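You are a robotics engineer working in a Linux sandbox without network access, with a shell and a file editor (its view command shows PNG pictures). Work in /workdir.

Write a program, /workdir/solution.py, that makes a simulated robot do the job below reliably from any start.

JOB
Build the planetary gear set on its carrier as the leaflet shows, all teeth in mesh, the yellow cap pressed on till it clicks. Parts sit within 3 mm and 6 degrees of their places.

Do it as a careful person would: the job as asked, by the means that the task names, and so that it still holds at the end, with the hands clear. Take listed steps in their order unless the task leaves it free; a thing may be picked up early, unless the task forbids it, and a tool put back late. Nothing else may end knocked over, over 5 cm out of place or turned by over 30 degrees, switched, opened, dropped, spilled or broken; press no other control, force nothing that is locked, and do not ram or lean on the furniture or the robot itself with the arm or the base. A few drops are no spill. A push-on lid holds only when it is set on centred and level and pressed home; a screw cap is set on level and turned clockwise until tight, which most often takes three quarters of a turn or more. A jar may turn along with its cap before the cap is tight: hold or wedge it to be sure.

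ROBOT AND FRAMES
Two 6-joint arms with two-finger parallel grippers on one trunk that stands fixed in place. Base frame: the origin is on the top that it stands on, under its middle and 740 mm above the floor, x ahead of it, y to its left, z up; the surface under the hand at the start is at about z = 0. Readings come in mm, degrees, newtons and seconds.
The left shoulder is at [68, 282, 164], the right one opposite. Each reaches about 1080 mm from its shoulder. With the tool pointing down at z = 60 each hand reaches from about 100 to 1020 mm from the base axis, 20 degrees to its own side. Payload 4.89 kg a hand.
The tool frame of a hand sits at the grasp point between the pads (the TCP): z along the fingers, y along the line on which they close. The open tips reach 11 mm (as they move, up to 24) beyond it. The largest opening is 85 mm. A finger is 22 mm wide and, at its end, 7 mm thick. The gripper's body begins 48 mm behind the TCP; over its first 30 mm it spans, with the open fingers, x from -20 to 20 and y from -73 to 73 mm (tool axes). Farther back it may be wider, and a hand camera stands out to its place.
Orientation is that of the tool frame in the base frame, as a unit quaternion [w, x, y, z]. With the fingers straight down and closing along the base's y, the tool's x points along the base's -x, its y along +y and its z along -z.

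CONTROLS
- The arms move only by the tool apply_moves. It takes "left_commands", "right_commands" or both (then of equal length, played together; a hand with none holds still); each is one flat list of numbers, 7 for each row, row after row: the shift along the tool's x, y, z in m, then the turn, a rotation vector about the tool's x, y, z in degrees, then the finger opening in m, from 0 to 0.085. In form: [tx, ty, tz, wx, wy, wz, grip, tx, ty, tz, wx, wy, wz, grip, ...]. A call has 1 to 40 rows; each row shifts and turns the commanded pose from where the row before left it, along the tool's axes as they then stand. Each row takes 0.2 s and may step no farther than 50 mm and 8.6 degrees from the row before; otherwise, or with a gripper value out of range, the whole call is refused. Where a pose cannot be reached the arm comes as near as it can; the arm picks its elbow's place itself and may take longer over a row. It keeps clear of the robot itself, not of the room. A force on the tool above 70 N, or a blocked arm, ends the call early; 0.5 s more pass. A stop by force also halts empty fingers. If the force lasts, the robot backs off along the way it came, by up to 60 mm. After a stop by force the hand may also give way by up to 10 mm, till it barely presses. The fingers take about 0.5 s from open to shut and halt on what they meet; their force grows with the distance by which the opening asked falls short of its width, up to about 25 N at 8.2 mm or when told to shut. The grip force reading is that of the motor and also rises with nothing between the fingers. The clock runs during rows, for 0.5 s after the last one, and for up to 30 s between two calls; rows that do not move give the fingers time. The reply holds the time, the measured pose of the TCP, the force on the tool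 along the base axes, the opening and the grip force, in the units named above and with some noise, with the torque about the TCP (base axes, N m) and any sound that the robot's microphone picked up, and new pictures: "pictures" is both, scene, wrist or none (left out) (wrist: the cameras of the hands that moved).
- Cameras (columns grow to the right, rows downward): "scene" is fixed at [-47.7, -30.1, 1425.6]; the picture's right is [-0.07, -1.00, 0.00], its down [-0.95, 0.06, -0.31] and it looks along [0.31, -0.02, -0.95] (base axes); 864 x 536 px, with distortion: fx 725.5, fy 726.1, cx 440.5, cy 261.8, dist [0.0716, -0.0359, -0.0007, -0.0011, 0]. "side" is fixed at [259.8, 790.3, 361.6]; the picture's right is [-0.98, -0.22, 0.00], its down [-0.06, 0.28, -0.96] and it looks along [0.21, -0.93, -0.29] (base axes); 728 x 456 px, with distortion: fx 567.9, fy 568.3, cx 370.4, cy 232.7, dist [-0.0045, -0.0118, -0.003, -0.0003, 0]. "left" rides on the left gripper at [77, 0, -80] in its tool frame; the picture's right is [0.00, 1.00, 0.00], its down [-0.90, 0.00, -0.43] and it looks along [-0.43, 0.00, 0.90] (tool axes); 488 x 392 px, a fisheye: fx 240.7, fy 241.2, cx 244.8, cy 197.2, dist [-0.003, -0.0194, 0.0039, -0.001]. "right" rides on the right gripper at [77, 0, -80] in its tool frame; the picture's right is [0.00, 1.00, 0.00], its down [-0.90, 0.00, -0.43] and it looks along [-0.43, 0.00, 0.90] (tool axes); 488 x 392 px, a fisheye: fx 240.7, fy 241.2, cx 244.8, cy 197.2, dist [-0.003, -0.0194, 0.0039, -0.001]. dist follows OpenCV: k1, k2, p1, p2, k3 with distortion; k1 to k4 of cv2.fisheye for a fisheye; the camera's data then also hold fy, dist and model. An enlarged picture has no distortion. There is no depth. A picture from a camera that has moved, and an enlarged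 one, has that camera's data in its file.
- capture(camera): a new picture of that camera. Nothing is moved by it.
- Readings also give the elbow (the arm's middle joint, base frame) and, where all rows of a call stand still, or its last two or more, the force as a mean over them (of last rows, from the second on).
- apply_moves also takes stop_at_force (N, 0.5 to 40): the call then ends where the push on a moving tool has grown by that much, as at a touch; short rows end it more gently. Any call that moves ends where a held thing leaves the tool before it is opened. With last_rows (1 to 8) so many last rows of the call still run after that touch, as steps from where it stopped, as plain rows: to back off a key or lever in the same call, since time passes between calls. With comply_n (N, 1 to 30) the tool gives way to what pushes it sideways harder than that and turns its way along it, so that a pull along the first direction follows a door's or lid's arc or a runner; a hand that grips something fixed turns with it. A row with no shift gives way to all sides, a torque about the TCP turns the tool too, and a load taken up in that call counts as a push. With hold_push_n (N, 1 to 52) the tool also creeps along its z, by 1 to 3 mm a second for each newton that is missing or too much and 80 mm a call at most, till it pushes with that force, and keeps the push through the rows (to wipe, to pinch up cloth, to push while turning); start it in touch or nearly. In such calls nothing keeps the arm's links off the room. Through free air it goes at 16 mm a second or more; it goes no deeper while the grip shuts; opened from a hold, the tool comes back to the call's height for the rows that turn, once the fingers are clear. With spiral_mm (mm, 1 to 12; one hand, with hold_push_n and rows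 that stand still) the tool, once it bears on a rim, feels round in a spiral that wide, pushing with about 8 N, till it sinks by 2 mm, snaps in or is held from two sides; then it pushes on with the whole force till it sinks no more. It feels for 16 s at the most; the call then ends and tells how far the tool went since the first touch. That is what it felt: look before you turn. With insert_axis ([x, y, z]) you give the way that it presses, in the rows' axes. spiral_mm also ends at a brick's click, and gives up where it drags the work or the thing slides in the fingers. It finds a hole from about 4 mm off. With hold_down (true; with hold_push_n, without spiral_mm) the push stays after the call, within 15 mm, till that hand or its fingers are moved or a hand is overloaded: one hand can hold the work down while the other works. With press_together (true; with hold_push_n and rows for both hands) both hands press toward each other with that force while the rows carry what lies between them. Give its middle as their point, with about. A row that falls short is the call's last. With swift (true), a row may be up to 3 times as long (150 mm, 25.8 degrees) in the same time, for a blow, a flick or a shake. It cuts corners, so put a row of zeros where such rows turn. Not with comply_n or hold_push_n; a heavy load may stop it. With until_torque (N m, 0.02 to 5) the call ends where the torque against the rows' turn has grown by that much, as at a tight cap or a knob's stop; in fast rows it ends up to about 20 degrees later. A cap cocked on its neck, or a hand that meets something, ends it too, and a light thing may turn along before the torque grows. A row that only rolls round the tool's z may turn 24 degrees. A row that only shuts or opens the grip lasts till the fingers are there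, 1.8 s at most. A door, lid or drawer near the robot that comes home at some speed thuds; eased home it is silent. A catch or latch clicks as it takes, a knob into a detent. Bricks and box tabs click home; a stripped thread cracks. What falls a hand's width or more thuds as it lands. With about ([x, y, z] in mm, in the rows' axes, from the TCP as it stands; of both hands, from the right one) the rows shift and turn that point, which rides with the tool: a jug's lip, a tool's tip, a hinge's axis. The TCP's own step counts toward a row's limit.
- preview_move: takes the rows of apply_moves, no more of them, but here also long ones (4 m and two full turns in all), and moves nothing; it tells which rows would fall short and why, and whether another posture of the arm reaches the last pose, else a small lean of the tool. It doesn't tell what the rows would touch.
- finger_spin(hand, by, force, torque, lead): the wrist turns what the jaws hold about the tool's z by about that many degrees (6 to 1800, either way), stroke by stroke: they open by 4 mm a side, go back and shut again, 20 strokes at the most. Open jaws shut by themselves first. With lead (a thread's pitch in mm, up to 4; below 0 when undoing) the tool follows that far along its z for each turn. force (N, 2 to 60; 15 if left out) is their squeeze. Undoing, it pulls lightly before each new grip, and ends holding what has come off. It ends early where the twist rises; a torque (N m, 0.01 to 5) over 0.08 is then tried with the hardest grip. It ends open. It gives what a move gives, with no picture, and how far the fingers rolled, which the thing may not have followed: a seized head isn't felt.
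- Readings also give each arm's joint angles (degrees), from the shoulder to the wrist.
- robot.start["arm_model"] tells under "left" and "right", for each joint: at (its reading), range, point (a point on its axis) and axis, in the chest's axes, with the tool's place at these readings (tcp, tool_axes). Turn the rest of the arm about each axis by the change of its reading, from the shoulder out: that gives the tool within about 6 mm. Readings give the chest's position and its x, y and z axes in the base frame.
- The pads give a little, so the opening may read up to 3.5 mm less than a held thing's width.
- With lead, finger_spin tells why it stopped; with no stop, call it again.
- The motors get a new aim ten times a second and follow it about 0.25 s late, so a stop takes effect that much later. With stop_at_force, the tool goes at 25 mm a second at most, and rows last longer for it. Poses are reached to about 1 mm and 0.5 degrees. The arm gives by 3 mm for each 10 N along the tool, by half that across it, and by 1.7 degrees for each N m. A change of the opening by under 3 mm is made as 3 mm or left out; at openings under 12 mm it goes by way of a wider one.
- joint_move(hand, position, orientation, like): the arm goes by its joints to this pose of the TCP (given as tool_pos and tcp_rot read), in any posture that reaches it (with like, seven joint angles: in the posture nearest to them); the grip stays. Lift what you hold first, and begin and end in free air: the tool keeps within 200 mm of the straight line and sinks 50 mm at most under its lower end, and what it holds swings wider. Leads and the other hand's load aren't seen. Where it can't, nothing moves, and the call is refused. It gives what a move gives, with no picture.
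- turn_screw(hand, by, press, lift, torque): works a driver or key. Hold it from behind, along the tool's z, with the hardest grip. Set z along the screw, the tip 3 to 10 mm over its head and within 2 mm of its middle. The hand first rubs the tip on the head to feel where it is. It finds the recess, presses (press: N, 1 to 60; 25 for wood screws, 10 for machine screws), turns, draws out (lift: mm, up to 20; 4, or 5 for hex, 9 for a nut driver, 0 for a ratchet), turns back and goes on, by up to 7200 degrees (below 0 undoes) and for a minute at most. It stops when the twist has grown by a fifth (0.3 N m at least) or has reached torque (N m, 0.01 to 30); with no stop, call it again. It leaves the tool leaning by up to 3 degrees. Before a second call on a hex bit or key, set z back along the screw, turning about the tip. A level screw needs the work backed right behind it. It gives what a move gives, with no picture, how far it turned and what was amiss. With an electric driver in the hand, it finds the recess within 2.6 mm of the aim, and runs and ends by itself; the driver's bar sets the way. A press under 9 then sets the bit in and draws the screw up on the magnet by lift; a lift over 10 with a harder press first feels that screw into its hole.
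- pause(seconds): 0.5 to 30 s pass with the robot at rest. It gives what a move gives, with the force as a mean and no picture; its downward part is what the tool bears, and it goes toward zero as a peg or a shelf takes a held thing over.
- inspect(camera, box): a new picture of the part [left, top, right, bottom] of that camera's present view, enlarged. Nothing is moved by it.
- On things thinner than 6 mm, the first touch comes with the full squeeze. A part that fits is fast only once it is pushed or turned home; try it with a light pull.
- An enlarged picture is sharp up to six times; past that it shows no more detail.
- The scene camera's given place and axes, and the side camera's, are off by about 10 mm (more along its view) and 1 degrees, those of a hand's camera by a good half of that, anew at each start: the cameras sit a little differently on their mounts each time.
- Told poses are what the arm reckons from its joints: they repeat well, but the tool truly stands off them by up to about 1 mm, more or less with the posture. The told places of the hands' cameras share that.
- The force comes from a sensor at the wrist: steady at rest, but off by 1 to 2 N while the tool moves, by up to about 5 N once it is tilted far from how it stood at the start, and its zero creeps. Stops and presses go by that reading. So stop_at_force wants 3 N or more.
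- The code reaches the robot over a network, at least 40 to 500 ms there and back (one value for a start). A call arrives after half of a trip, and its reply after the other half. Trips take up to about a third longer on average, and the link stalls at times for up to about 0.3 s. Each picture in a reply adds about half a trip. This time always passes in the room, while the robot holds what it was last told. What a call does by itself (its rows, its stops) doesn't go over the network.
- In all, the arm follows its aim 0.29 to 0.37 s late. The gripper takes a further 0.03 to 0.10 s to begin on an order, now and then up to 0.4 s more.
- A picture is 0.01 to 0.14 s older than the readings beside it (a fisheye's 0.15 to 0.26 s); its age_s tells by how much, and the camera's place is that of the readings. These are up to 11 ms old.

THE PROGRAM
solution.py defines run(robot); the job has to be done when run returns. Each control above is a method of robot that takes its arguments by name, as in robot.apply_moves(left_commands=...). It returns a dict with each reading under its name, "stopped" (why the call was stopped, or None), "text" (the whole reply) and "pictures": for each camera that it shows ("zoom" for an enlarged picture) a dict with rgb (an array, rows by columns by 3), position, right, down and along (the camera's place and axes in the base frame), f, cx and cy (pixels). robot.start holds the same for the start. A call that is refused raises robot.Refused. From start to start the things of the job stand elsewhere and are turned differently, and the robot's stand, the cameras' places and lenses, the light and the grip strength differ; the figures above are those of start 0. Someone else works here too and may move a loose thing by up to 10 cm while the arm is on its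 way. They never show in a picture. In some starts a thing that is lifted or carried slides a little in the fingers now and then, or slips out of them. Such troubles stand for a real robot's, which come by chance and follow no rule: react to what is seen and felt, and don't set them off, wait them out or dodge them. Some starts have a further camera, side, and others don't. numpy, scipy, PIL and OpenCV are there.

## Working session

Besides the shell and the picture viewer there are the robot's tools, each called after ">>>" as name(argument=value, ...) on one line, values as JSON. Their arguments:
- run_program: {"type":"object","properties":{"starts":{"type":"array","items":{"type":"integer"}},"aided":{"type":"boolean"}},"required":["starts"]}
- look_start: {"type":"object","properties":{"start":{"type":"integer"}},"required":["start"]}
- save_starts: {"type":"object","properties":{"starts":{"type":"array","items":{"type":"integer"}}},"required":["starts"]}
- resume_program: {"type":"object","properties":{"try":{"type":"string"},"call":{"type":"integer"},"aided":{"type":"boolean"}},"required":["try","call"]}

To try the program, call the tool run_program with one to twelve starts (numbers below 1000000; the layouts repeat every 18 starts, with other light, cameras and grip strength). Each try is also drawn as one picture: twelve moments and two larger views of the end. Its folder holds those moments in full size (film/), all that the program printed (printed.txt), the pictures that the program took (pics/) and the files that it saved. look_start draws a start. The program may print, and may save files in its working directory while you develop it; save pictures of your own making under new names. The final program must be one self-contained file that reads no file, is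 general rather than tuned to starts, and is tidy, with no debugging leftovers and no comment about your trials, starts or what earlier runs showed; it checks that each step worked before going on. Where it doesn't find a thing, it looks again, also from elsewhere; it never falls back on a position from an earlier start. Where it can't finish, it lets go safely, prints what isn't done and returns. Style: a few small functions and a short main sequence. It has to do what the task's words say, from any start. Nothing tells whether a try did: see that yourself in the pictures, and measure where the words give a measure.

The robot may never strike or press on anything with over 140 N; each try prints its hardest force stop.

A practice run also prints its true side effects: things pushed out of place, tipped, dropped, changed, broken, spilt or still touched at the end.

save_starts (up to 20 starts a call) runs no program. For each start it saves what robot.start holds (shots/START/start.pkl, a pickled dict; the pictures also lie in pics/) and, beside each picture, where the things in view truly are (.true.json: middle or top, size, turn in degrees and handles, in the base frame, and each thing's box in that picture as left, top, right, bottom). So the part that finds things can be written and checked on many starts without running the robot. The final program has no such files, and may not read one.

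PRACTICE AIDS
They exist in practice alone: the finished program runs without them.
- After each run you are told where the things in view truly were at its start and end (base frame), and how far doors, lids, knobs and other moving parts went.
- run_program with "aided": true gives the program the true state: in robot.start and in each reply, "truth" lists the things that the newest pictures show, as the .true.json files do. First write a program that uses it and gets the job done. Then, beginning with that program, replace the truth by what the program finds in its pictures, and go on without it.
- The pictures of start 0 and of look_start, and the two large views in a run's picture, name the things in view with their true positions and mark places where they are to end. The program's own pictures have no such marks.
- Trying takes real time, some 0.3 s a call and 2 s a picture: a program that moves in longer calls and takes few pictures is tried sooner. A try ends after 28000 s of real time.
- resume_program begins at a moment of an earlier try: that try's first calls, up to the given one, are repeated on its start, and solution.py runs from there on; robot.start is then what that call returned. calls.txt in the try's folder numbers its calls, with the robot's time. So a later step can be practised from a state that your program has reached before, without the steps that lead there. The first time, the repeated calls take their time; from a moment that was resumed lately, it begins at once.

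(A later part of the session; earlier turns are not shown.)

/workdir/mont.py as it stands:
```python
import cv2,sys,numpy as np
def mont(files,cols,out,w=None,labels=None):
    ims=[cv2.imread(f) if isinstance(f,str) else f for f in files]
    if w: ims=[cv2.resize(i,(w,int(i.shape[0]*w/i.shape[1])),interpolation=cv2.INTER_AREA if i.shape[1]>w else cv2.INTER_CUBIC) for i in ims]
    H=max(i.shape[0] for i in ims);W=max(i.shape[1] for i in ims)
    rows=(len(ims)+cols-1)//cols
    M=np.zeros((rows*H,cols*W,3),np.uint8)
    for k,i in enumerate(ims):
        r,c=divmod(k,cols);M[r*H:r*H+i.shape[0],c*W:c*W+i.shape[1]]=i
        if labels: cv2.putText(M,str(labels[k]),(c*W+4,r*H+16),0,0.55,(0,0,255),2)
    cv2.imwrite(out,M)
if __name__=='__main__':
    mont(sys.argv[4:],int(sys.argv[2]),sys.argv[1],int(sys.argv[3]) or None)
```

```bash
cd /workdir; for d in runs/032_start300 runs/032_start304 runs/032_start308 runs/032_start307 runs/032_start306; do echo == $d; awk '/STEP 16/{f=1} f' $d/log.txt | grep -v shot | awk '/^held/{g=1} g' | sed -E 's/stopped in row ([0-9]+).*got/STOP \1/; s/M \[[^]]*\]//' | cut -c1-170; done
```

```text
== runs/032_start300
held 0.63 moved [ 0.01  0.27 -0.15] turned [0.5  0.06 0.01]
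   l t1157 [285.1   1.1 119.2] miss [-0.13 -0.14  0.77 -0.41 -0.05 -0.02] F [ 0.4 -1.   0.8]  open 19.9 22.0  
   l t1159 [285.1   0.7 111. ] miss [-0.17 -0.09  3.57 -0.41 -0.05 -0.02] F [ 0.6 -0.2  2. ]  open 19.9 22.0 STOP 5 
held 0.58 moved [ 0.01  0.26 -0.57] turned [0.52 0.02 0.01]
  height 1.6 [-0.21 -0.24]
   l t1166 [285.3   0.4 110.8] miss [ 0.03 -0.39 -0.2  -0.09  0.04 -0.28] F [-0.5  0.3  6.2]  open 19.9 22.1  
  height 1.4 [-0.1  -0.43]
   l t1168 [285.2   0.5 110.9] miss [-0.1   0.1   0.1   0.1  -0.06 -0.  ] F [ 0.6 -0.9  0.7]  open 28.0 0.0  ['heard: snap']
   l t1169 [285.3   0.3 124.5] miss [-0.03 -0.09 -1.3   0.    0.    0.  ] F [ 0.8 -0.6  0. ]  open 28.0 0.1  
   l t1171 [285.1   0.3 173.9] miss [-0.31 -0.04 -1.9  -0.   -0.    0.  ] F [ 0.2 -0.4 -0.2]  open 28.0 0.0  
   l t1174 [287.9  -5.1 168.2] miss [-0.14  0.03 -1.5   0.16  0.04 -0.01] F [ 0.5 -0.4  0.9]  open 85.1 0.1  
   l t1178 [280.1  -3.  169. ] miss [ 0.07  0.39 -0.7  -0.17 -0.2   0.22] F [ 1.1 -0.6  0.7]  open 85.1 0.1  
SEAT cap 0.71 [ 1.26 -0.95  0.43] tilt 0.4 yaw -0.0
STEP 17 call 576 time 1178.3 cpu 307
   l t1184 [285.8  -0.3 148. ] miss [-0.52 -0.34 -0.67  0.08 -0.31 -0.15] F [ 0.3 -0.5  0.8]  open 0.0 18.2  
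   l t1187 [286.4  -0.4 125.3] miss [ 0.08 -0.44 16.63  0.12  0.2   0.36] F [ 0.1 -0.2  2.9]  open 0.0 12.1 STOP 14 
PRESS 25 1.6 True
   l t1188 [286.2   0.6 148.3] miss [-0.12  0.56 -0.37  0.18 -0.37 -0.15] F [ 0.5 -0.4 -0.2]  open 0.0 17.7  
   l t1194 [459.6 420.7 339.7] miss [-0.5   0.6  -0.3   0.11  0.   -0.46] F [ 0.6 -1.4  0.3]  open 0.0 17.9  
== runs/032_start304
held 0.58 moved [-0.23  0.27  1.45] turned [ 0.52  1.5  -0.09]
   l t1054 [384.5   1.8 121. ] miss [ 0.51 -0.02  1.38  0.1   0.21 -0.3 ] F [-0.1 -1.1  1.8]  open 20.0 21.8  
   l t1056 [384.2   1.7 111.2] miss [ 0.6   0.29  2.58  0.05  0.1  -0.3 ] F [ 0.5 -1.5  5.3]  open 20.0 21.9  
  height 0.6 [0.55 0.31]
   l t1058 [384.1   1.7 111.4] miss [ 0.5   0.29  2.78  0.05  0.1  -0.3 ] F [ 0.5 -0.3  0. ]  open 28.1 0.0  ['heard: snap']
   l t1060 [383.8   2.1 124.3] miss [ 0.17  0.77  0.68  0.05  0.1  -0.3 ] F [ 0.7 -0.3 -0.1]  open 28.1 0.0  
   l t1062 [383.8   2.  174.1] miss [ 0.08  0.93  0.48  0.05  0.1  -0.3 ] F [ 0.2 -0.3 -0.1]  open 28.1 0.2  
   l t1064 [388.   -4.3 170.5] miss [ 0.25  0.13  0.4   0.36  0.21 -0.35] F [ 0.2  0.2 -0.2]  open 85.3 0.1  
   l t1069 [379.8  -3.1 170.4] miss [ 0.24  0.63  0.3  -0.15  0.05  0.04] F [-0.1 -0.6 -0.4]  open 85.3 0.0  
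SEAT cap 0.84 [0.36 0.49 1.76] tilt 0.4 yaw 0.0
STEP 17 call 509 time 1069.1 cpu 170
   l t1074 [384.6   2.4 148.2] miss [ 0.1   0.52  0.03  0.   -0.26 -0.01] F [0.5 0.3 0.3]  open 0.0 17.2  
   l t1078 [385.1   2.  124.5] miss [ 0.6   0.12 16.33  0.05 -0.41 -0.01] F [ 0.8 -0.4  1.6]  open 0.0 12.1 STOP 14 
PRESS 25 1.3 True
   l t1080 [383.6   2.1 148. ] miss [-0.9   0.22 -0.17  0.1   0.46 -0.01] F [ 0.2 -0.1 -0.3]  open 0.0 16.8  
   l t1085 [461.  420.4 339. ] miss [ 0.9   0.4  -1.   -0.23  0.34  0.23] F [-0.2 -1.2 -0.1]  open 0.0 16.7  
== runs/032_start308
held 0.72 moved [-0.07  0.3  -0.03] turned [ 0.51 -0.09  0.65]
   l t920 [387.8  -3.6 119.9] miss [ 0.11 -0.05  0.25  0.18 -0.01  0.25] F [ 0.2 -1.6  0.8]  open 19.8 25.1  
   l t922 [388.3  -3.8 111.9] miss [ 0.43 -0.38  3.25  0.18 -0.01  0.25] F [ 0.3 -0.4  1.5]  open 19.8 24.6 STOP 5 
  height 1.3 [0.47 0.21]
   l t924 [388.3  -3.8 111.9] miss [ 0.  0.  0.  0. -0.  0.] F [-0.2 -0.6  0.5]  open 28.2 0.0  ['heard: snap']
   l t925 [389.2  -5.6 126.3] miss [-0.21 -0.01 -0.45 -0.   -0.    0.  ] F [ 0.  -0.2 -0.7]  open 28.2 0.1  
   l t926 [392.9 -11.7 176.1] miss [-0.22 -0.16 -0.16 -0.    0.   -0.  ] F [-0.2 -0.2 -0.8]  open 28.2 0.0  
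   l t929 [389.2  -6.  169.2] miss [-0.17 -0.15 -0.5   0.21  0.15 -0.11] F [ 0.1 -0.1 -0.1]  open 85.1 0.1  
   l t933 [392.1   0.7 169.5] miss [ 0.18 -0.3  -0.2   0.13 -0.09 -0.23] F [-0.3 -0.4 -0.1]  open 85.1 0.0  
SEAT cap 0.75 [ 1.19 -0.62  0.35] tilt 0.2 yaw -0.0
STEP 17 call 530 time 932.6 cpu 180
   l t937 [387.   -0.7 148.8] miss [-0.37  0.63  0.25 -0.05 -0.1   0.35] F [ 0.  -0.4  0.5]  open 0.0 20.3  
   l t940 [387.5  -1.2 125.6] miss [ 0.13  0.13 17.05  0.1  -0.05 -0.16] F [-0.6 -0.2  2.1]  open 0.0 15.1 STOP 14 
PRESS 25 2.0 True
   l t942 [387.1  -0.8 148.4] miss [-0.27  0.53 -0.15 -0.05 -0.1  -0.16] F [-0.2 -0.4 -1.3]  open 0.0 19.8  
   l t946 [458.5 421.4 337.4] miss [-1.5   1.4  -2.6  -0.34  0.23  0.11] F [-0.1 -0.8 -0.2]  open 0.0 19.6  
== runs/032_start307
held 0.66 moved [-0.06  0.39  0.56] turned [ 0.85  0.51 -0.06]
   r t825 [385.   50.4 118.2] miss [ 0.16 -0.01  0.05 -0.04 -0.16  0.02] F [-0.4 -0.5 -0.4]  open 20.0 31.3  
   r t826 [384.7  50.2 111.1] miss [ 0.77  0.33  3.95 -0.03 -0.41  0.02] F [ 0.1 -0.5  1.2]  open 20.0 31.5 STOP 5 
held 0.64 moved [0.07 0.4  0.25] turned [ 0.87 -0.47  0.05]
  height 1.9 [0.85 0.54]
   r t832 [383.9  50.  111.2] miss [-0.03  0.13  0.1   0.27 -0.25  0.02] F [ 1.8 -0.5  4.6]  open 20.0 31.5  
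   r t834 [384.5  50.  109.8] miss [0.57 0.13 2.65 0.26 0.01 0.18] F [ 1.2 -0.3 -0.5]  open 20.0 32.3 STOP 3 ['heard: snap']
  height 0.6 [0.48 0.38]
   r t835 [384.8  50.  110.8] miss [ 0.3   0.    1.   -0.    0.   -0.16] F [-0.3 -0.5 -0.4]  open 28.0 0.0  
   r t837 [384.5  50.  125.8] miss [-0.    0.07  1.   -0.    0.   -0.16] F [ 0.  -0.8 -0.6]  open 28.0 0.0  
   r t838 [384.3  49.7 175.8] miss [-0.21 -0.01  1.   -0.    0.   -0.16] F [ 0.  -0.3 -0.7]  open 28.0 0.1  
   r t840 [388.4  56.7 169.9] miss [ 0.22 -0.02  0.4   0.26  0.01 -0.21] F [-0.3 -0.9 -0.3]  open 85.2 0.0  
   r t844 [391.2  47.3 169.8] miss [-0.38 -0.43  0.3   0.    0.    0.24] F [-0.1  0.  -0.4]  open 85.2 0.0  
SEAT cap 0.84 [-0.32  0.38  0.96] tilt 0.1 yaw 0.0
STEP 17 call 478 time 844.2 cpu 154
   r t849 [383.7  50.4 148.8] miss [ 0.02 -0.02  0.59 -0.1  -0.05 -0.34] F [-0.1 -0.8 -0.6]  open 0.0 25.7  
   r t852 [384.3  50.7 123.9] miss [ 0.62  0.28 15.69 -0.1  -0.05  0.07] F [0.4 0.2 1.4]  open 0.0 21.8 STOP 14 
PRESS 25 0.7 True
   r t854 [383.4  49.6 147.5] miss [-0.28 -0.82 -0.71 -0.1  -0.05  0.07] F [ 0.2 -0.7 -0.8]  open 0.0 25.7  
   r t859 [ 458.8 -420.4  340.4] miss [-1.1  -0.2   0.4  -0.11  0.11  0.23] F [-0.4 -0.3  0. ]  open 0.0 25.7  
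== runs/032_start306
held 0.81 moved [-0.08 -0.09  0.13] turned [-0.21 -0.16 -0.01]
   r t947 [ 384.3 -101.2  118.2] miss [ 0.17  0.   -0.46  0.27 -0.26  0.2 ] F [ 0.2 -0.6 -0.5]  open 20.0 30.9  
   r t949 [ 384.6 -100.9  111.1] miss [ 0.55  0.    3.44  0.27 -0.26  0.2 ] F [-0.1 -0.8  1. ]  open 20.0 30.5 STOP 5 
  height 1.4 [0.51 0.45]
   r t951 [ 384.6 -100.9  111. ] miss [ 0.   0.  -0.1  0.   0.   0. ] F [ 0.  -0.7 -0.4]  open 27.9 0.0  
   r t952 [ 384.4 -101.1  125.6] miss [-0.19 -0.13 -0.5  -0.   -0.    0.  ] F [ 0.1 -0.8 -2.1]  open 27.9 0.1  
   r t954 [ 384.6 -100.9  175.8] miss [ 0.03  0.29 -0.3  -0.   -0.    0.  ] F [ 0.5 -0.3 -1.4]  open 27.9 0.1  
   r t956 [389.5 -95.2 170. ] miss [ 0.26  0.04  0.3   0.22  0.08 -0.07] F [ 0.3 -1.1 -0.2]  open 85.2 0.0  
   r t960 [380.3 -94.2 169. ] miss [ 0.12  0.24 -0.7  -0.1   0.06 -0.2 ] F [ 1.2 -1.5 -0.7]  open 85.2 0.1  
SEAT cap 0.86 [0.6  0.41 1.04] tilt 0.1 yaw 0.0
STEP 17 call 513 time 960.2 cpu 177
   r t965 [ 385.1 -100.8  148.8] miss [ 0.34 -0.46 -0.07 -0.    0.    0.12] F [ 0.4 -0.8 -1.2]  open 0.0 25.1  
   r t969 [ 385.3 -100.4  124.3] miss [ 0.54 -0.06 15.43 -0.04  0.11  0.12] F [-0.5 -1.3  1.6]  open 0.0 21.0 STOP 14 ['heard: snap']
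PRESS 25 0.4 True
   r t970 [ 383.9 -100.8  147.9] miss [-0.86 -0.46 -0.97 -0.    0.    0.12] F [ 0.8 -0.7 -2.4]  open 0.0 25.1  
   r t974 [ 458.2 -420.6  339.5] miss [-1.8  -0.6  -0.5  -0.    0.    0.11] F [-0.2  0.  -0.4]  open 0.0 25.3  
```

```bash
cd /workdir; for d in runs/026_* runs/028_* runs/032_*; do [ -f $d/log.txt ] || continue; echo "$d: $(grep -E 'SEAT ring|also ring' $d/log.txt | sed -E 's/.*gear [0-9.]+ //; s/yaw.*//' | tr -s ' ' | tr '\n' '|')"; done; python3 mont.py v/b.png 2 700 runs/032_start309/p056_seat.jpg runs/032_start309/p057_seat.jpg runs/032_start309/p123_seat.jpg runs/032_start309/p124_seat.jpg
```

```text
runs/026_start53: [-0.45 0.96 -0.48] tilt 0.4 |[-0.5 1.06 29.51] tilt 0.2 |[-0.28 0.96 29.51] tilt 0.1 |[-0.04 1.08 29.41] tilt 0.0 |[ 0.08 0.57 29.54] tilt 0.2 |
runs/026_start58: [ 0.59 -0.37 -0.32] tilt 0.1 |[ 0.49 -0.26 29.33] tilt 0.1 |[ 0.42 -0.12 29.56] tilt 0.0 |[-0.02 -0.18 29.78] tilt 0.1 |[-0.21 0.02 29.68] tilt 0.2 |
runs/026_start60: [-0.13 0.71 -0.02] tilt 0.1 |[ 0.09 0.36 29.86] tilt 0.1 |[-0.12 0.21 29.72] tilt 0.2 |[ 0.29 -0.32 29.64] tilt 0.1 |[-0.25 -0.09 29.62] tilt 0.2 |
runs/026_start62: [-0.17 0.04 -0.16] tilt 0.3 |[ 0.03 0.15 30.16] tilt 0.4 |[-0.13 -0.14 29.79] tilt 0.1 |[-0.44 0.17 29.32] tilt 0.3 |[ 0.48 -0.61 29.61] tilt 0.2 |
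runs/026_start63: [ 0.12 0.62 -0.07] tilt 0.1 |[ 0.63 0.13 29.88] tilt 0.1 |[ 0.06 0.21 29.63] tilt 0.2 |[ 0.2 0.62 29.42] tilt 0.4 |[ 0.2 0.54 29.53] tilt 0.1 |
runs/026_start67: [-1.66 0.74 2.4 ] tilt 2.4 |[ 0.75 0.05 32.09] tilt 2.4 |[ 0.07 0.18 31.68] tilt 1.9 |[ 0.43 0.25 31.75] tilt 1.8 |[ 0.18 0.31 30.82] tilt 1.5 |
runs/026_start70: [ 0.75 0.34 -0.37] tilt 0.1 |[ 1.15 -0.01 29.47] tilt 0.1 |[ 0.03 0.1 29.76] tilt 0.0 |[ 0.44 -0.13 29.5 ] tilt 0.1 |[-0.07 -0.79 29.76] tilt 0.1 |
runs/028_start205: [ 0.26 0.09 -0.4 ] tilt 0.3 |[ 0.29 0.06 29.57] tilt 0.2 |[ 0.07 0.22 29.79] tilt 0.2 |[-0.03 0.19 29.34] tilt 0.2 |[-0.43 -0.31 29.8 ] tilt 0.2 |
runs/028_start208: [-0.35 0.35 -0.14] tilt 0.8 |[ 0.18 0.45 29.06] tilt 0.5 |[-0.47 -0.16 29.71] tilt 0.8 |[-0.49 -0.1 29.5 ] tilt 0.6 |[ 0.41 -0.01 29.28] tilt 0.3 |
runs/028_start214: [ 0.84 -0.34 -0.6 ] tilt 0.2 |[ 1.19 -0.05 28.96] tilt 0.3 |[ 0.7 -0.24 29.76] tilt 0.3 |[ 0.67 -0.39 29.2 ] tilt 0.4 |[-0.08 -0.33 29.83] tilt 0.0 |[-0.3 0.27 29.32] tilt 0.1 |
runs/032_start300: [-0.51 0.39 -0.34] tilt 0.4 |[-0.49 0.7 29.67] tilt 0.3 |[-0.62 0.03 29.63] tilt 0.0 |[-0.25 0.34 29.32] tilt 0.2 |[-0.63 0.62 29.47] tilt 0.1 |
runs/032_start301: [-8.47 7.14 2.96] tilt 4.0 |[-0.01 0. -0.19] tilt 0.2 |[ 0.14 0.28 29.47] tilt 0.3 |[-0.66 0.38 29.43] tilt 0.2 |[-0.59 0.07 29.25] tilt 0.1 |[-0.34 -0.16 29.58] tilt 0.2 |[ 0.09 -0.09 29.37] tilt 0.3 |
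runs/032_start302: [ 0.35 -0.61 2.2 ] tilt 1.4 |[ 0.22 -0.53 32.05] tilt 1.6 |[ 0.39 -0.55 32.44] tilt 2.2 |[-0.92 -0.04 31.5 ] tilt 2.0 |[ 0.17 -0.09 30.99] tilt 1.5 |
runs/032_start303: [-0.66 0.97 -0.19] tilt 0.2 |[ 0.6 -0.18 29.52] tilt 0.2 |[ 0.55 0.27 29.81] tilt 0.3 |[ 0.03 0.19 29.29] tilt 0.2 |[ 0.01 -0.39 29.44] tilt 0.0 |
runs/032_start304: [0.67 0.71 1.89] tilt 1.9 |[ 0.62 0.74 31.86] tilt 2.1 |[-0.45 0.9 30.72] tilt 1.6 |[-0.37 0.5 30.54] tilt 1.2 |[-0.17 0.48 31.14] tilt 1.4 |
runs/032_start305: [-0.15 1.01 -0.09] tilt 0.4 |[-0.47 1.01 29.66] tilt 0.3 |[-0.1 0.59 29.67] tilt 0.3 |[-0.69 1.04 29.52] tilt 0.2 |[-0.75 0.79 29.55] tilt 0.1 |[-0.03 0.31 29.6 ] tilt 0.2 |
runs/032_start306: [-0.41 0.7 0.08] tilt 0.4 |[-0.06 0.18 29.76] tilt 0.2 |[-0.03 0.09 29.64] tilt 0.2 |[-0.29 0.64 29.64] tilt 0.0 |[-0.25 0.26 29.57] tilt 0.0 |
runs/032_start307: [-0.29 0.65 -0.37] tilt 0.3 |[-0.32 -0.06 29.6 ] tilt 0.3 |[ 0.19 0.24 29.59] tilt 0.2 |[-0.04 0.43 29.62] tilt 0.2 |[ 0. 0.44 29.53] tilt 0.2 |
runs/032_start308: [-1.34 -0.91 2.36] tilt 1.7 |[ 1.21 0.39 31.97] tilt 2.0 |[ 0.94 0.02 31.75] tilt 2.3 |[ 0.98 -0.25 31.56] tilt 2.4 |[ 0.82 0.04 31.37] tilt 2.2 |
runs/032_start309: [-1.07 0.21 2.09] tilt 2.1 |[ 0.68 -0.78 31.48] tilt 1.9 |[ 0.24 -0.66 31.21] tilt 1.8 |[-0.67 0.05 31. ] tilt 1.7 |[-0.4 -0.29 30.7 ] tilt 1.4 |
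runs/032_start310: [ 0.75 -0.13 -0.15] tilt 0.2 |[ 0.56 0.18 29.57] tilt 0.1 |[-0.06 0.43 29.58] tilt 0.0 |[-0.34 0.35 29.75] tilt 0.1 |[-0.31 0.32 29.47] tilt 0.0 |
runs/032_start311: [-0.24 0.78 -0.66] tilt 0.2 |[-0.29 0.77 29.53] tilt 0.1 |[ 0.36 0.74 29.4 ] tilt 0.3 |[ 0.03 0.33 29.44] tilt 0.2 |[-0.01 0.29 29.71] tilt 0.1 |
```

View /workdir/v/b.png

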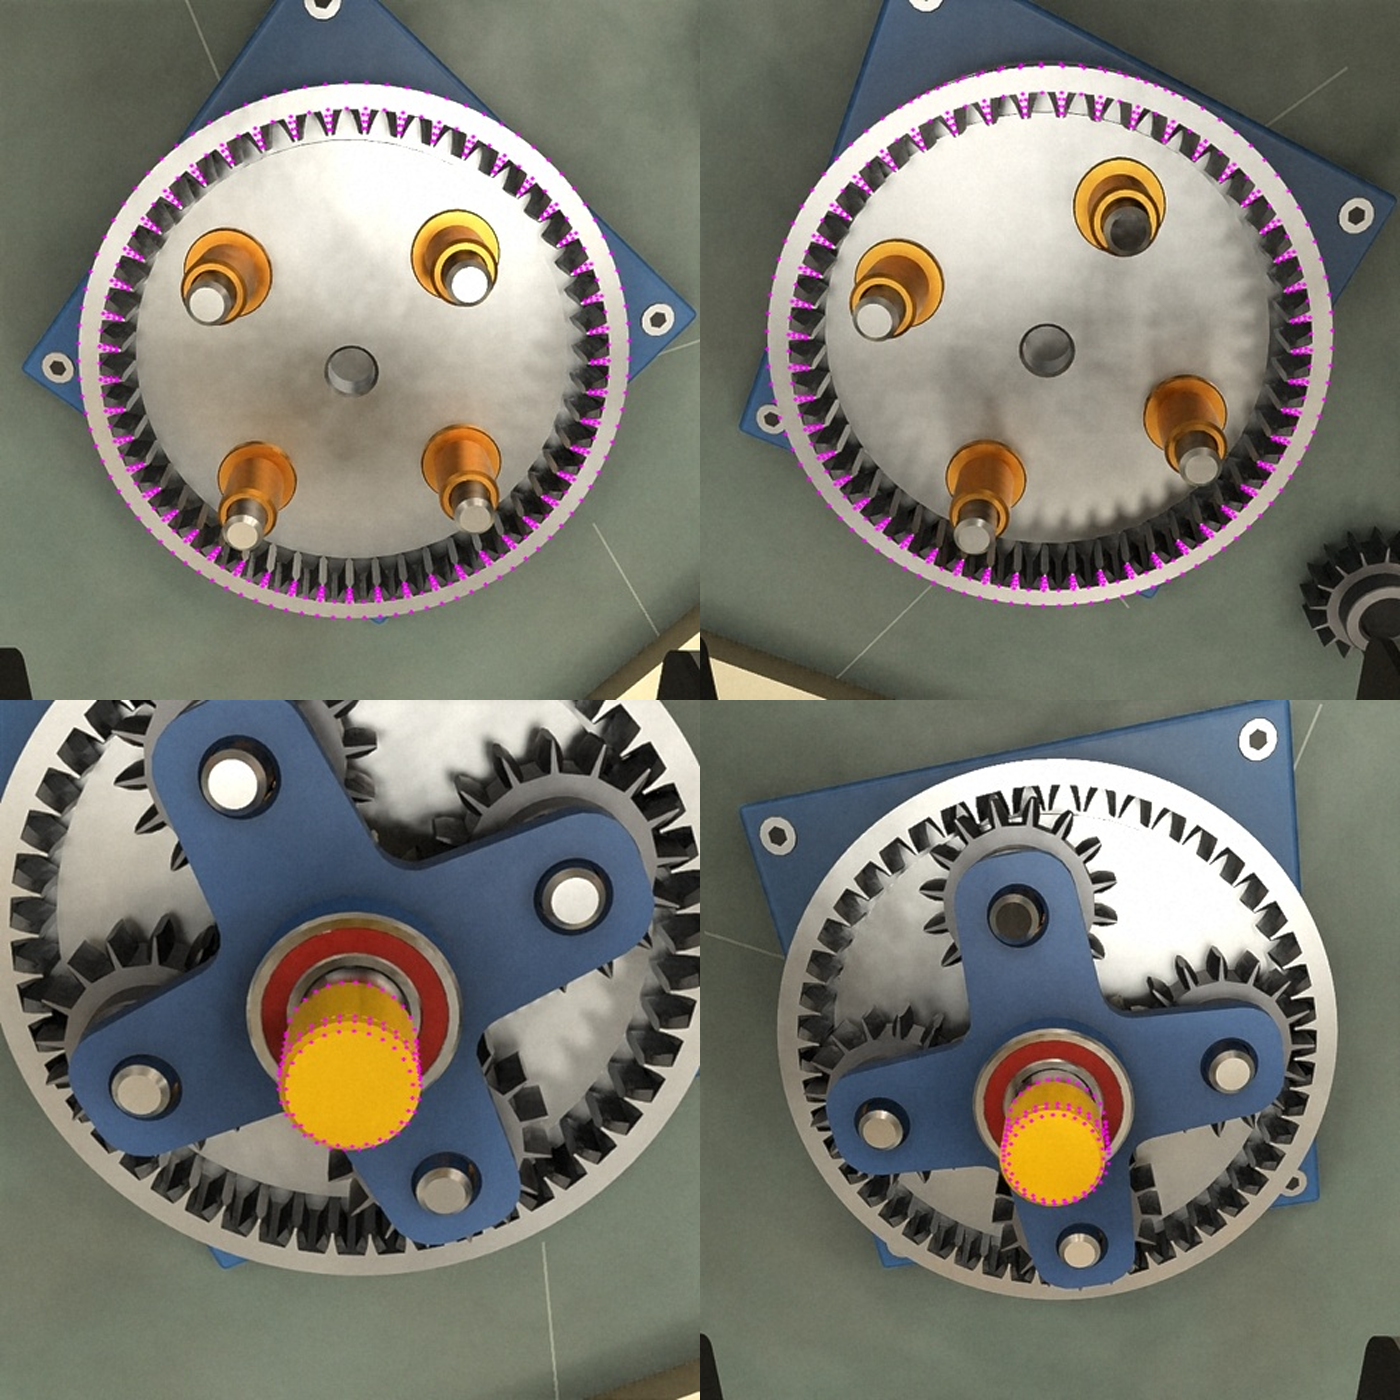

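```bash
cd /workdir; for d in runs/032_start308 runs/032_start309 runs/032_start302 runs/032_start304 runs/032_start306; do echo == $d; awk '/STEP 8 /{f=1} /STEP 9 /{f=0} f' $d/log.txt | grep -v shot | awk '/^held/{g=1} g' | sed -E 's/stopped in row ([0-9]+).*got/STOP \1/' | cut -c1-200; done; cat dev/dev*.py 2>/dev/null | head -5; ls dev; cat mk.sh
```

```text
== runs/032_start308
held 0.49 moved [-1.22 -0.46  1.8 ] turned [-0.77  0.24 -0.81]
   r t593 [339.9  44.3  62.9] miss [-0.31  0.07 -0.4  -0.    0.09 -0.01] F [-0.5  0.  -3.2] M [0.19, 0.09, 0.01] open 10.9 25.3  
   r t594 [340.   44.5  58.4] miss [-0.21  0.27  0.1  -0.13 -0.21 -0.01] F [ 0.6  0.4 -1.4] M [0.04, 0.09, -0.01] open 10.9 24.5  
  height -1.6 [0.11 0.21]
   r t596 [340.1  44.5  57.9] miss [-0.11  0.27 -0.4  -0.13 -0.21 -0.01] F [0.  0.2 0.5] M [-0.03, 0.01, 0.0] open 19.2 0.1  
   r t597 [340.1  44.3  72.7] miss [ 0.14 -0.   -0.6  -0.13 -0.21 -0.01] F [-0.2 -0.1  0.1] M [0.03, -0.04, -0.02] open 19.2 0.0  
   r t598 [338.8  44.5 123. ] miss [-0.33 -0.03 -0.29 -0.13 -0.21 -0.01] F [-0.2 -0.1  1.2] M [0.02, -0.02, -0.02] open 19.2 0.0  
   r t600 [390.7   3.6 169.4] miss [-0.02  0.26 -0.2   0.07  0.15  0.02] F [-0.8 -0.4  0.3] M [0.07, -0.12, -0.01] open 85.1 0.0  
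   r t604 [384.3   5.8 169.3] miss [ 0.35  0.46 -0.3  -0.09 -0.35 -0.16] F [ 0.1 -0.1  0.4] M [0.03, 0.02, -0.01] open 85.1 0.1  
SEAT ring gear 0.79 [-1.34 -0.91  2.36] tilt 1.7 yaw -0.4
     also pin 0.82 [40.4   0.68 20.72] tilt 0.7 yaw -0.3
     also pin 0.58 [ 0.46 39.67 23.41] tilt 0.5 yaw 1.2
     also pin 0.59 [-40.04   0.14  23.5 ] tilt 0.2 yaw -0.5
     also pin 0.84 [  0.26 -39.87  25.36] tilt 0.1 yaw -0.5
== runs/032_start309
held 0.55 moved [-0.44 -0.29  0.05] turned [0.14 0.11 0.61]
   r t606 [338.9 143.9  64.2] miss [-0.48  0.26  1.3  -0.19 -0.08 -0.27] F [ 0.   0.4 -3.6] M [0.12, 0.16, 0.04] open 10.4 40.3  
   r t608 [339.1 144.   59.2] miss [-0.28  0.36  1.3  -0.29 -0.12 -0.02] F [-0.9  0.1 -1.1] M [-0.12, -0.07, -0.06] open 10.4 40.5  
  height -0.4 [-0.01  0.32]
   r t610 [339.1 143.9  59.2] miss [-0.28  0.26  1.3   0.22 -0.16 -0.02] F [-0.9  0.4  0.2] M [-0.05, -0.12, 0.02] open 19.2 0.1  
   r t611 [339.1 143.8  73.3] miss [-0.28  0.25  0.4   0.17 -0.05 -0.02] F [-0.2  0.8 -0.2] M [-0.11, -0.04, 0.01] open 19.2 0.0  
   r t613 [339.2 143.1 123.8] miss [-0.2  -0.16  0.9   0.22 -0.16 -0.02] F [-0.6  0.6 -0.3] M [-0.07, -0.08, 0.0] open 19.2 0.1  
   r t615 [390.  105.4 170.5] miss [-0.11  0.75  0.66  0.22  0.08  0.04] F [-0.5  0.5  0.4] M [-0.08, -0.06, 0.02] open 85.1 0.0  
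   r t620 [381.5 106.5 170.6] miss [ 0.46  0.37  0.76 -0.06 -0.1   0.11] F [-0.6  0.5  0. ] M [-0.07, -0.07, 0.02] open 85.1 0.0  
SEAT ring gear 0.79 [-1.07  0.21  2.09] tilt 2.1 yaw 0.7
     also pin 0.82 [40.21 -0.68 23.73] tilt 0.1 yaw -0.2
     also pin 0.69 [ 0.2  39.53 22.9 ] tilt 0.2 yaw -0.5
     also pin 0.71 [-39.88  -0.29  23.42] tilt 0.2 yaw -0.2
     also pin 0.75 [  0.5  -40.89  23.29] tilt 1.1 yaw 1.6
== runs/032_start302
held 0.45 moved [ 0.44 -0.67 -0.39] turned [-1.39 -0.39 -0.13]
   r t557 [291.7  94.6  61.6] miss [ 0.   -0.62 -0.12  0.11 -0.18  0.02] F [ 0.1  0.8 -3.3] M [0.07, 0.19, 0.03] open 10.8 28.2  
   r t559 [291.7  95.   60. ] miss [ 0.   -0.22  3.28 -0.04 -0.12  0.13] F [ 0.1  0.  -2.1] M [0.16, 0.05, 0.03] open 10.8 28.8 STOP 3 
  height 1.4 [0.17 0.11]
   r t560 [291.7  95.   60. ] miss [ 0.  0.  0. -0.  0. -0.] F [-0.5 -0.1  0.7] M [0.0, -0.06, 0.04] open 19.2 0.1  
   r t562 [291.5  94.7  74.6] miss [ 0.04 -0.65 -0.39 -0.    0.    0.  ] F [-0.5  0.2 -0.5] M [-0.02, -0.06, 0.02] open 19.2 0.0  
   r t563 [290.2  96.4 125.3] miss [-0.44 -0.13  0.33 -0.   -0.    0.  ] F [ 0.5  0.2 -0.5] M [-0.02, 0.08, 0.0] open 19.2 0.1  
   r t565 [340.3  53.4 169.5] miss [-0.49 -0.3   0.    0.04 -0.11 -0.21] F [-1.1 -0.3  0.1] M [0.03, -0.15, 0.02] open 85.3 0.1  
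   r t569 [332.8  54.5 169.4] miss [-0.34 -0.2  -0.1   0.06  0.1   0.18] F [-0.5  0.  -0.2] M [0.0, -0.08, 0.02] open 85.3 0.0  
SEAT ring gear 0.78 [ 0.35 -0.61  2.2 ] tilt 1.4 yaw -0.2
     also pin 0.72 [40.4   0.14 23.21] tilt 0.2 yaw 0.1
     also pin 0.62 [-0.08 40.24 23.53] tilt 0.3 yaw -0.4
     also pin 0.61 [-41.04   1.37  21.25] tilt 0.6 yaw 0.2
     also pin 0.75 [  0.51 -40.2   23.56] tilt 0.5 yaw 0.3
== runs/032_start304
held 0.48 moved [-0.87  0.22  7.54] turned [-4.34  0.39  0.09]
   l t602 [429.   48.3  64.9] miss [ 0.29  0.51 -0.09  0.11  0.08  0.29] F [-0.1  0.1 -3.2] M [0.15, -0.18, 0.0] open 11.6 22.0  
   l t604 [429.1  48.3  60.8] miss [0.39 0.51 0.81 0.   0.12 0.39] F [ 0.6  0.  -3.1] M [0.16, -0.05, 0.0] open 11.3 22.1  
  height -1.1 [ 0.66 -0.16]
   l t606 [428.4  47.6  60.6] miss [-0.31 -0.19  0.61  0.11  0.08  0.29] F [-0.1  0.3  0.3] M [-0.03, -0.01, 0.0] open 19.1 0.1  
   l t607 [429.6  48.6  74.8] miss [ 0.14 -0.07 -0.14  0.11  0.08  0.29] F [0.1 0.3 0.1] M [-0.05, 0.02, 0.0] open 19.1 0.0  
   l t609 [431.8  51.8 124.9] miss [-0.16  0.2   0.11  0.11  0.08  0.29] F [-0.4  0.2 -0.3] M [-0.03, -0.04, -0.01] open 19.1 0.1  
   l t612 [387.6  -4.4 170.3] miss [-0.15  0.02  0.2  -0.1   0.05  0.33] F [ 0.4  0.2 -0.1] M [-0.04, 0.06, 0.01] open 85.3 0.0  
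   l t616 [379.6  -4.3 170. ] miss [ 0.03 -0.57 -0.1  -0.1  -0.05  0.15] F [ 0.4  0.1 -0.2] M [-0.03, 0.04, 0.0] open 85.3 0.1  
SEAT ring gear 0.79 [0.67 0.71 1.89] tilt 1.9 yaw 0.9
     also pin 0.81 [40.03  0.34 22.11] tilt 0.3 yaw -0.0
     also pin 0.79 [ 0.55 41.14 23.28] tilt 0.1 yaw -0.1
     also pin 0.74 [-39.6    0.5   22.92] tilt 0.3 yaw -0.1
     also pin 0.62 [  0.05 -39.32  23.  ] tilt 0.3 yaw 0.0
== runs/032_start306
held 0.49 moved [-0.02  0.07 -0.25] turned [-0.34 -0.35  0.48]
   r t545 [339.7 -56.   62.1] miss [ 0.17  0.34 -0.74 -0.03 -0.07  0.3 ] F [ 0.9 -0.5 -3. ] M [0.21, 0.33, 0.01] open 10.8 30.7  
   r t546 [339.8 -56.   58.3] miss [ 0.27  0.34  0.46 -0.09 -0.22  0.3 ] F [ 0.6 -1.2  0.5] M [0.26, 0.26, 0.01] open 10.8 30.7  
  height -1.3 [ 0.8  -0.04]
   r t549 [339.7 -56.   58.4] miss [ 0.17  0.34  0.56 -0.14 -0.11  0.3 ] F [ 1.2 -0.1 -0.2] M [0.0, 0.19, 0.01] open 18.5 0.0  
   r t550 [339.5 -56.1  72.2] miss [-0.1   0.13 -0.64 -0.14 -0.11  0.3 ] F [ 0.5 -0.2 -0.8] M [0.01, 0.09, -0.02] open 18.5 0.1  
   r t552 [340.2 -55.8 122.1] miss [ 0.38  0.07 -0.74 -0.14 -0.11  0.3 ] F [ 0.6 -0.4 -0.3] M [0.05, 0.11, -0.01] open 18.5 0.1  
   r t554 [390.  -95.2 169.7] miss [ 0.57  0.22  0.   -0.11 -0.04  0.  ] F [-0.1 -0.7 -0.9] M [0.09, 0.01, -0.01] open 85.2 0.0  
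   r t558 [380.5 -94.4 168.9] miss [ 0.09 -0.1  -0.8  -0.16 -0.03 -0.11] F [ 1.3 -0.4  0.1] M [0.05, 0.21, 0.01] open 85.2 0.1  
SEAT ring gear 0.78 [-0.41  0.7   0.08] tilt 0.4 yaw 0.9
     also pin 0.74 [39.89 -0.3  23.52] tilt 0.9 yaw -1.8
     also pin 0.60 [-0.13 40.02 23.  ] tilt 0.4 yaw 0.8
     also pin 0.54 [-39.74  -0.41  23.69] tilt 0.7 yaw -0.7
     also pin 0.71 [ -0.36 -40.22  22.31] tilt 0.2 yaw -0.3
ax_bearing.pkl
ax_bush.pkl
ax_cap.pkl
ax_pin.pkl
ax_planet.pkl
ax_sun.pkl
d0_left.pkl
d0_right.pkl
d_left.pkl
d_right.pkl
drop.py
e1.py
e2.py
e3.py
e4.py
e5.py
ed.py
head.py
lib0.py
lib1.py
lint.py
m1.py
m2.py
m3.py
m4.py
m5.py
o.py
o1.py
o2.py
o3.py
o4.py
o5.py
o6.py
o7.py
o8.py
o9.py
p1.py
p2.py
p3.py
q1.py
q2.py
q3.py
q4.py
r1.py
r2.py
r3.py
r4.py
r5.py
r6.py
r7.py
rep.sh
t.py
t1.py
t2.py
t3.py
t4.py
t5.py
t_reach.py
vis0.py
x1.py
x2.py
#!/bin/bash
# dev build: mk.sh extra files...
cd /workdir; cat src/[a-z]_*.py dev/head.py "$@" > solution.py; python3 -m py_compile solution.py
```

```bash
cd /workdir; cat dev/head.py; cat dev/o.py | head -60; cat dev/o3.py | head -40; head -c 600 runs/032_start309/state_09.txt
```

```text
import builtins, pickle, time
np.set_printoptions(precision=2, suppress=True, linewidth=220)
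def log(*a):
    with open('log.txt', 'a') as f: builtins.print(*a, file=f)
def odd(r):
    return [l for l in r['text'].split('\n') if not l.startswith(('left_', 'right_', 'time', 'chest', 'stopped', 'head')) and 'allow' not in l] or ''
def desc(p): return '%s tilt %.1f yaw %.1f' % (p[:3, 3], tilt_of(p), bearing_of(upright(p)[:3, 0]))
SHOT, TRUTH = [0], []
def shot(name, v, items=(), keep=True):
    SHOT[0] += 1; name = 'p%03d_%s' % (SHOT[0], name.replace(' ', '_'))
    im = v.rgb[:, :, ::-1].copy()
    if keep:
        pickle.dump(dict(jpg=cv2.imencode('.jpg', im, [cv2.IMWRITE_JPEG_QUALITY, 97])[1], pose=v.pose, f=v.f, centre=v.centre, screens=[(x.shape.name, x.pose) if isinstance(x, Thing) else ('hand', vars(x)) for x in v.screens], items=[(s.name, p) for s, p in items], truth=list(TRUTH)), open(name + '.pkl', 'wb'))
    for sh, pose in items:
        for u in v.outline(sh, pose, True)[1]:
            if np.abs(u).max() < 5000: cv2.circle(im, tuple(np.round(u * 16).astype(int)), 12, (255, 0, 255), -1, cv2.LINE_AA, 4)
    cv2.imwrite(name + '.jpg', im); log('   shot', name, [(t['name'], t['centre'], t['tilt']) for t in TRUTH if t['tilt'] > 5] or '')
def resumed(robot):
    if 'arm_model' not in robot.start:
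        robot.start['arm_model'] = {'left': {'point': [[60, 420, 0]]}, 'right': {'point': [[60, -420, 0]]}}
    if 'left' not in robot.start['pictures']:
        T = []
        for c in ('left', 'right', 'scene'):
            r = robot.capture(camera=c); robot.start['pictures'][c] = r['pictures'][c]; T += r.get('truth', [])
        robot.start['truth'] = T
    return Counted(robot)
class Counted:
    def __init__(s, robot): s.r, s.start, s.Refused, s.n, s.fuse = robot, robot.start, robot.Refused, 0, None
    def __getattr__(s, k):
        def call(**kw):
            s.n += 1
            dropped = k == 'apply_moves' and s.fuse and burn(s, kw)
            r = getattr(s.r, k)(**kw)
            if dropped: r['stopped'] = 'test drop'
            if r.get('truth'): TRUTH[:] = r['truth']
            return r
        return call
STATE = None
def dump(cell, index):
    T = lambda t: (t.shape.name, t.pose.tolist())
    n = cell.arms[0].robot.n
    log('STEP', index, 'call', n, 'time', max(a.reply['time_s'] for a in cell.arms), 'cpu %.0f' % time.process_time())
    st = dict(index=index, call=n, arms=[{k: np.array(getattr(a, k)).tolist() for k in ('mount', 'carrier', 'aim', 'grip')} for a in cell.arms], fixtures=[T(t) for t in cell.fixtures.values()], loose=[T(t) for t in cell.loose], fitted={k: T(t) for k, t in cell.fitted.items()})
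    open('state_%02d.txt' % index, 'w').write('STATE = ' + repr(st) + '\n')
def restore(cell):
    if not STATE: return None
    K = {s.name: s for s in globals().values() if isinstance(s, Shape)}
    T = lambda n, p: Thing(K[n], np.array(p))
    for a, d in zip(cell.arms, STATE['arms']):
        for k, v in d.items(): setattr(a, k, np.array(v) if k != 'grip' else v)
    cell.fixtures = {K[n]: T(n, p) for n, p in STATE['fixtures']}
    cell.loose = [T(*t) for t in STATE['loose']]
    cell.fitted = {k: T(*t) for k, t in STATE['fitted'].items()}
    cell.arms[0].robot.n += STATE['call']
    return STATE['index']

DROP, RNG = {}, np.random.default_rng()
def maybe_drop(load):
    load.arm.robot.fuse = [load, RNG.integers(3, 20)] if RNG.random() < DROP.get(load.part.shape.name, DROP.get('all', 0)) else None
def burn(s, kw):
    load, n = s.fuse; key = load.arm.side + '_commands'
    if key not in kw: return False
    rows = np.array(kw[key]).reshape(-1, 7)
    if len(kw) > 1:
        s.fuse = None
        if RNG.random() < 0.5: return False
        rows, n = rows[:1] * 0, 0
        for k in list(kw): kw.pop(k)
    elif n >= len(rows):
        s.fuse[1] -= len(rows); return False
    s.fuse = None
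    rows = np.vstack([rows[:n + 2], np.zeros((6, 7))]); rows[n:, 6] = min(85, load.width + 16) / 1000; rows[-4:, 6] = 0
    kw[key] = [float(v) for v in rows.ravel()]
    log('DROP', load.part.shape.name)
    return True
_survey = survey
def survey(cell):
    if restore(cell) is None: _survey(cell)
import glob, pickle, sys, re, os, time
exec(''.join(open(f).read() for f in sorted(glob.glob('/workdir/src/[a-z]_*.py'))))
exec(open('/workdir/dev/head.py').read())
def log(*a): print(*a)
KIND = {s.name: s for s in list(globals().values()) if isinstance(s, Shape)}
def shot(*a, **k): pass
def rd(f):
    d = pickle.load(open(f, 'rb')); sc = []
    for n, p in d['screens']:
        if n == 'hand':
            g = Gripper.__new__(Gripper); vars(g).update(p); sc.append(g)
        else: sc.append(Thing(KIND[n], p))
    v = View(cv2.imdecode(d['jpg'], 1)[:, :, ::-1].copy(), d['pose'], d['f'], d['centre'], sc)
    return v, [(KIND[n], p) for n, p in d['items']]
def state(run, i):
    g = {}; exec(open(f'{run}/state_{i:02d}.txt').read(), g); return g['STATE']
def draw(v, items):
    im = v.rgb[:, :, ::-1].copy()
    for sh, pose in items:
        for u in v.outline(sh, pose, True)[1]:
            if np.abs(u).max() < 5000: cv2.circle(im, tuple(np.round(u * 16).astype(int)), 12, (255, 0, 255), -1, cv2.LINE_AA, 4)
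    return im
sys.path.insert(0, '/workdir')
from mont import mont
exec(open('/workdir/dev/o.py').read())
class FakeCell(Cell):
    def __init__(s): s.arms=[]; s.withdraw=lambda *a: True; s.fixtures={}; s.loose=[]; s.fitted={}; s.bumps=[]
def cell_of(run,i):
    c=FakeCell(); st=state(run,i); T=lambda n,p: Thing(KIND[n],np.array(p))
    c.fixtures={KIND[n]:T(n,p) for n,p in st['fixtures']}; c.loose=[T(*t) for t in st['loose']]; c.fitted={k:T(*t) for k,t in st['fitted'].items()}
    return c
if __name__=='__main__':
  for run,sh,true,pat,i in [('runs/015_start4',SUN,(552,296),'sweep',0),('runs/015_start4',SUN,(552,296),'search',13),('runs/015_start13',SUN,(262,439),'search',13),('runs/015_start2',BUSH,(333,408),'sweep',0)]:
    c=cell_of(run,i); c.loose=[t for t in c.loose if not (t.shape is sh and tilt_of(t.pose)>50)]
    fs=sorted(glob.glob(f'{run}/p*_{pat}.pkl')); fs=fs[1:9] if pat=='search' else fs
    t=time.time(); H=[(s,p) for s,_,p in c.candidates([rd(f)[0] for f in fs],[sh]) if c.is_free(sh,p)]
    print(run,sh.name,len(H),'%.1fs'%(time.time()-t))
    for k,(s,p) in enumerate(H):
        ok=norm(carry(p,sh.middle)[:2]-true)<25
        if k<6 or ok: print('  ',k,'%.2f'%s,carry(p,sh.middle).round(),'%.0f'%tilt_of(p),'TRUE'*ok.item())
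STATE = {'index': 9, 'call': 285, 'arms': [{'mount': [[0.9999908083040143, -0.004287047574084242, 6.730959425973298e-05, -4.61261553147073], [0.004286910156555111, 0.9999889605084246, 0.0019238665728893755, 2.3140170248256995], [-7.555655872020132e-05, -0.001923560339109455, 0.9999981471016975, -8.087065934214948], [0.0, 0.0, 0.0, 1.0]], 'carrier': [[0.9999860482403514, 0.005282359761076115, 0.0, 383.3617163151818], [-0.005282359761076115, 0.9999860482403514, 0.0, 99.97297521601011], [0.0, 0.0, 0.9999999999999999, -0.10911035632249208], [0.0, 0.0, 0.0, 1.0]], 'aim': [[-0.9999950000374994, -0.0
```

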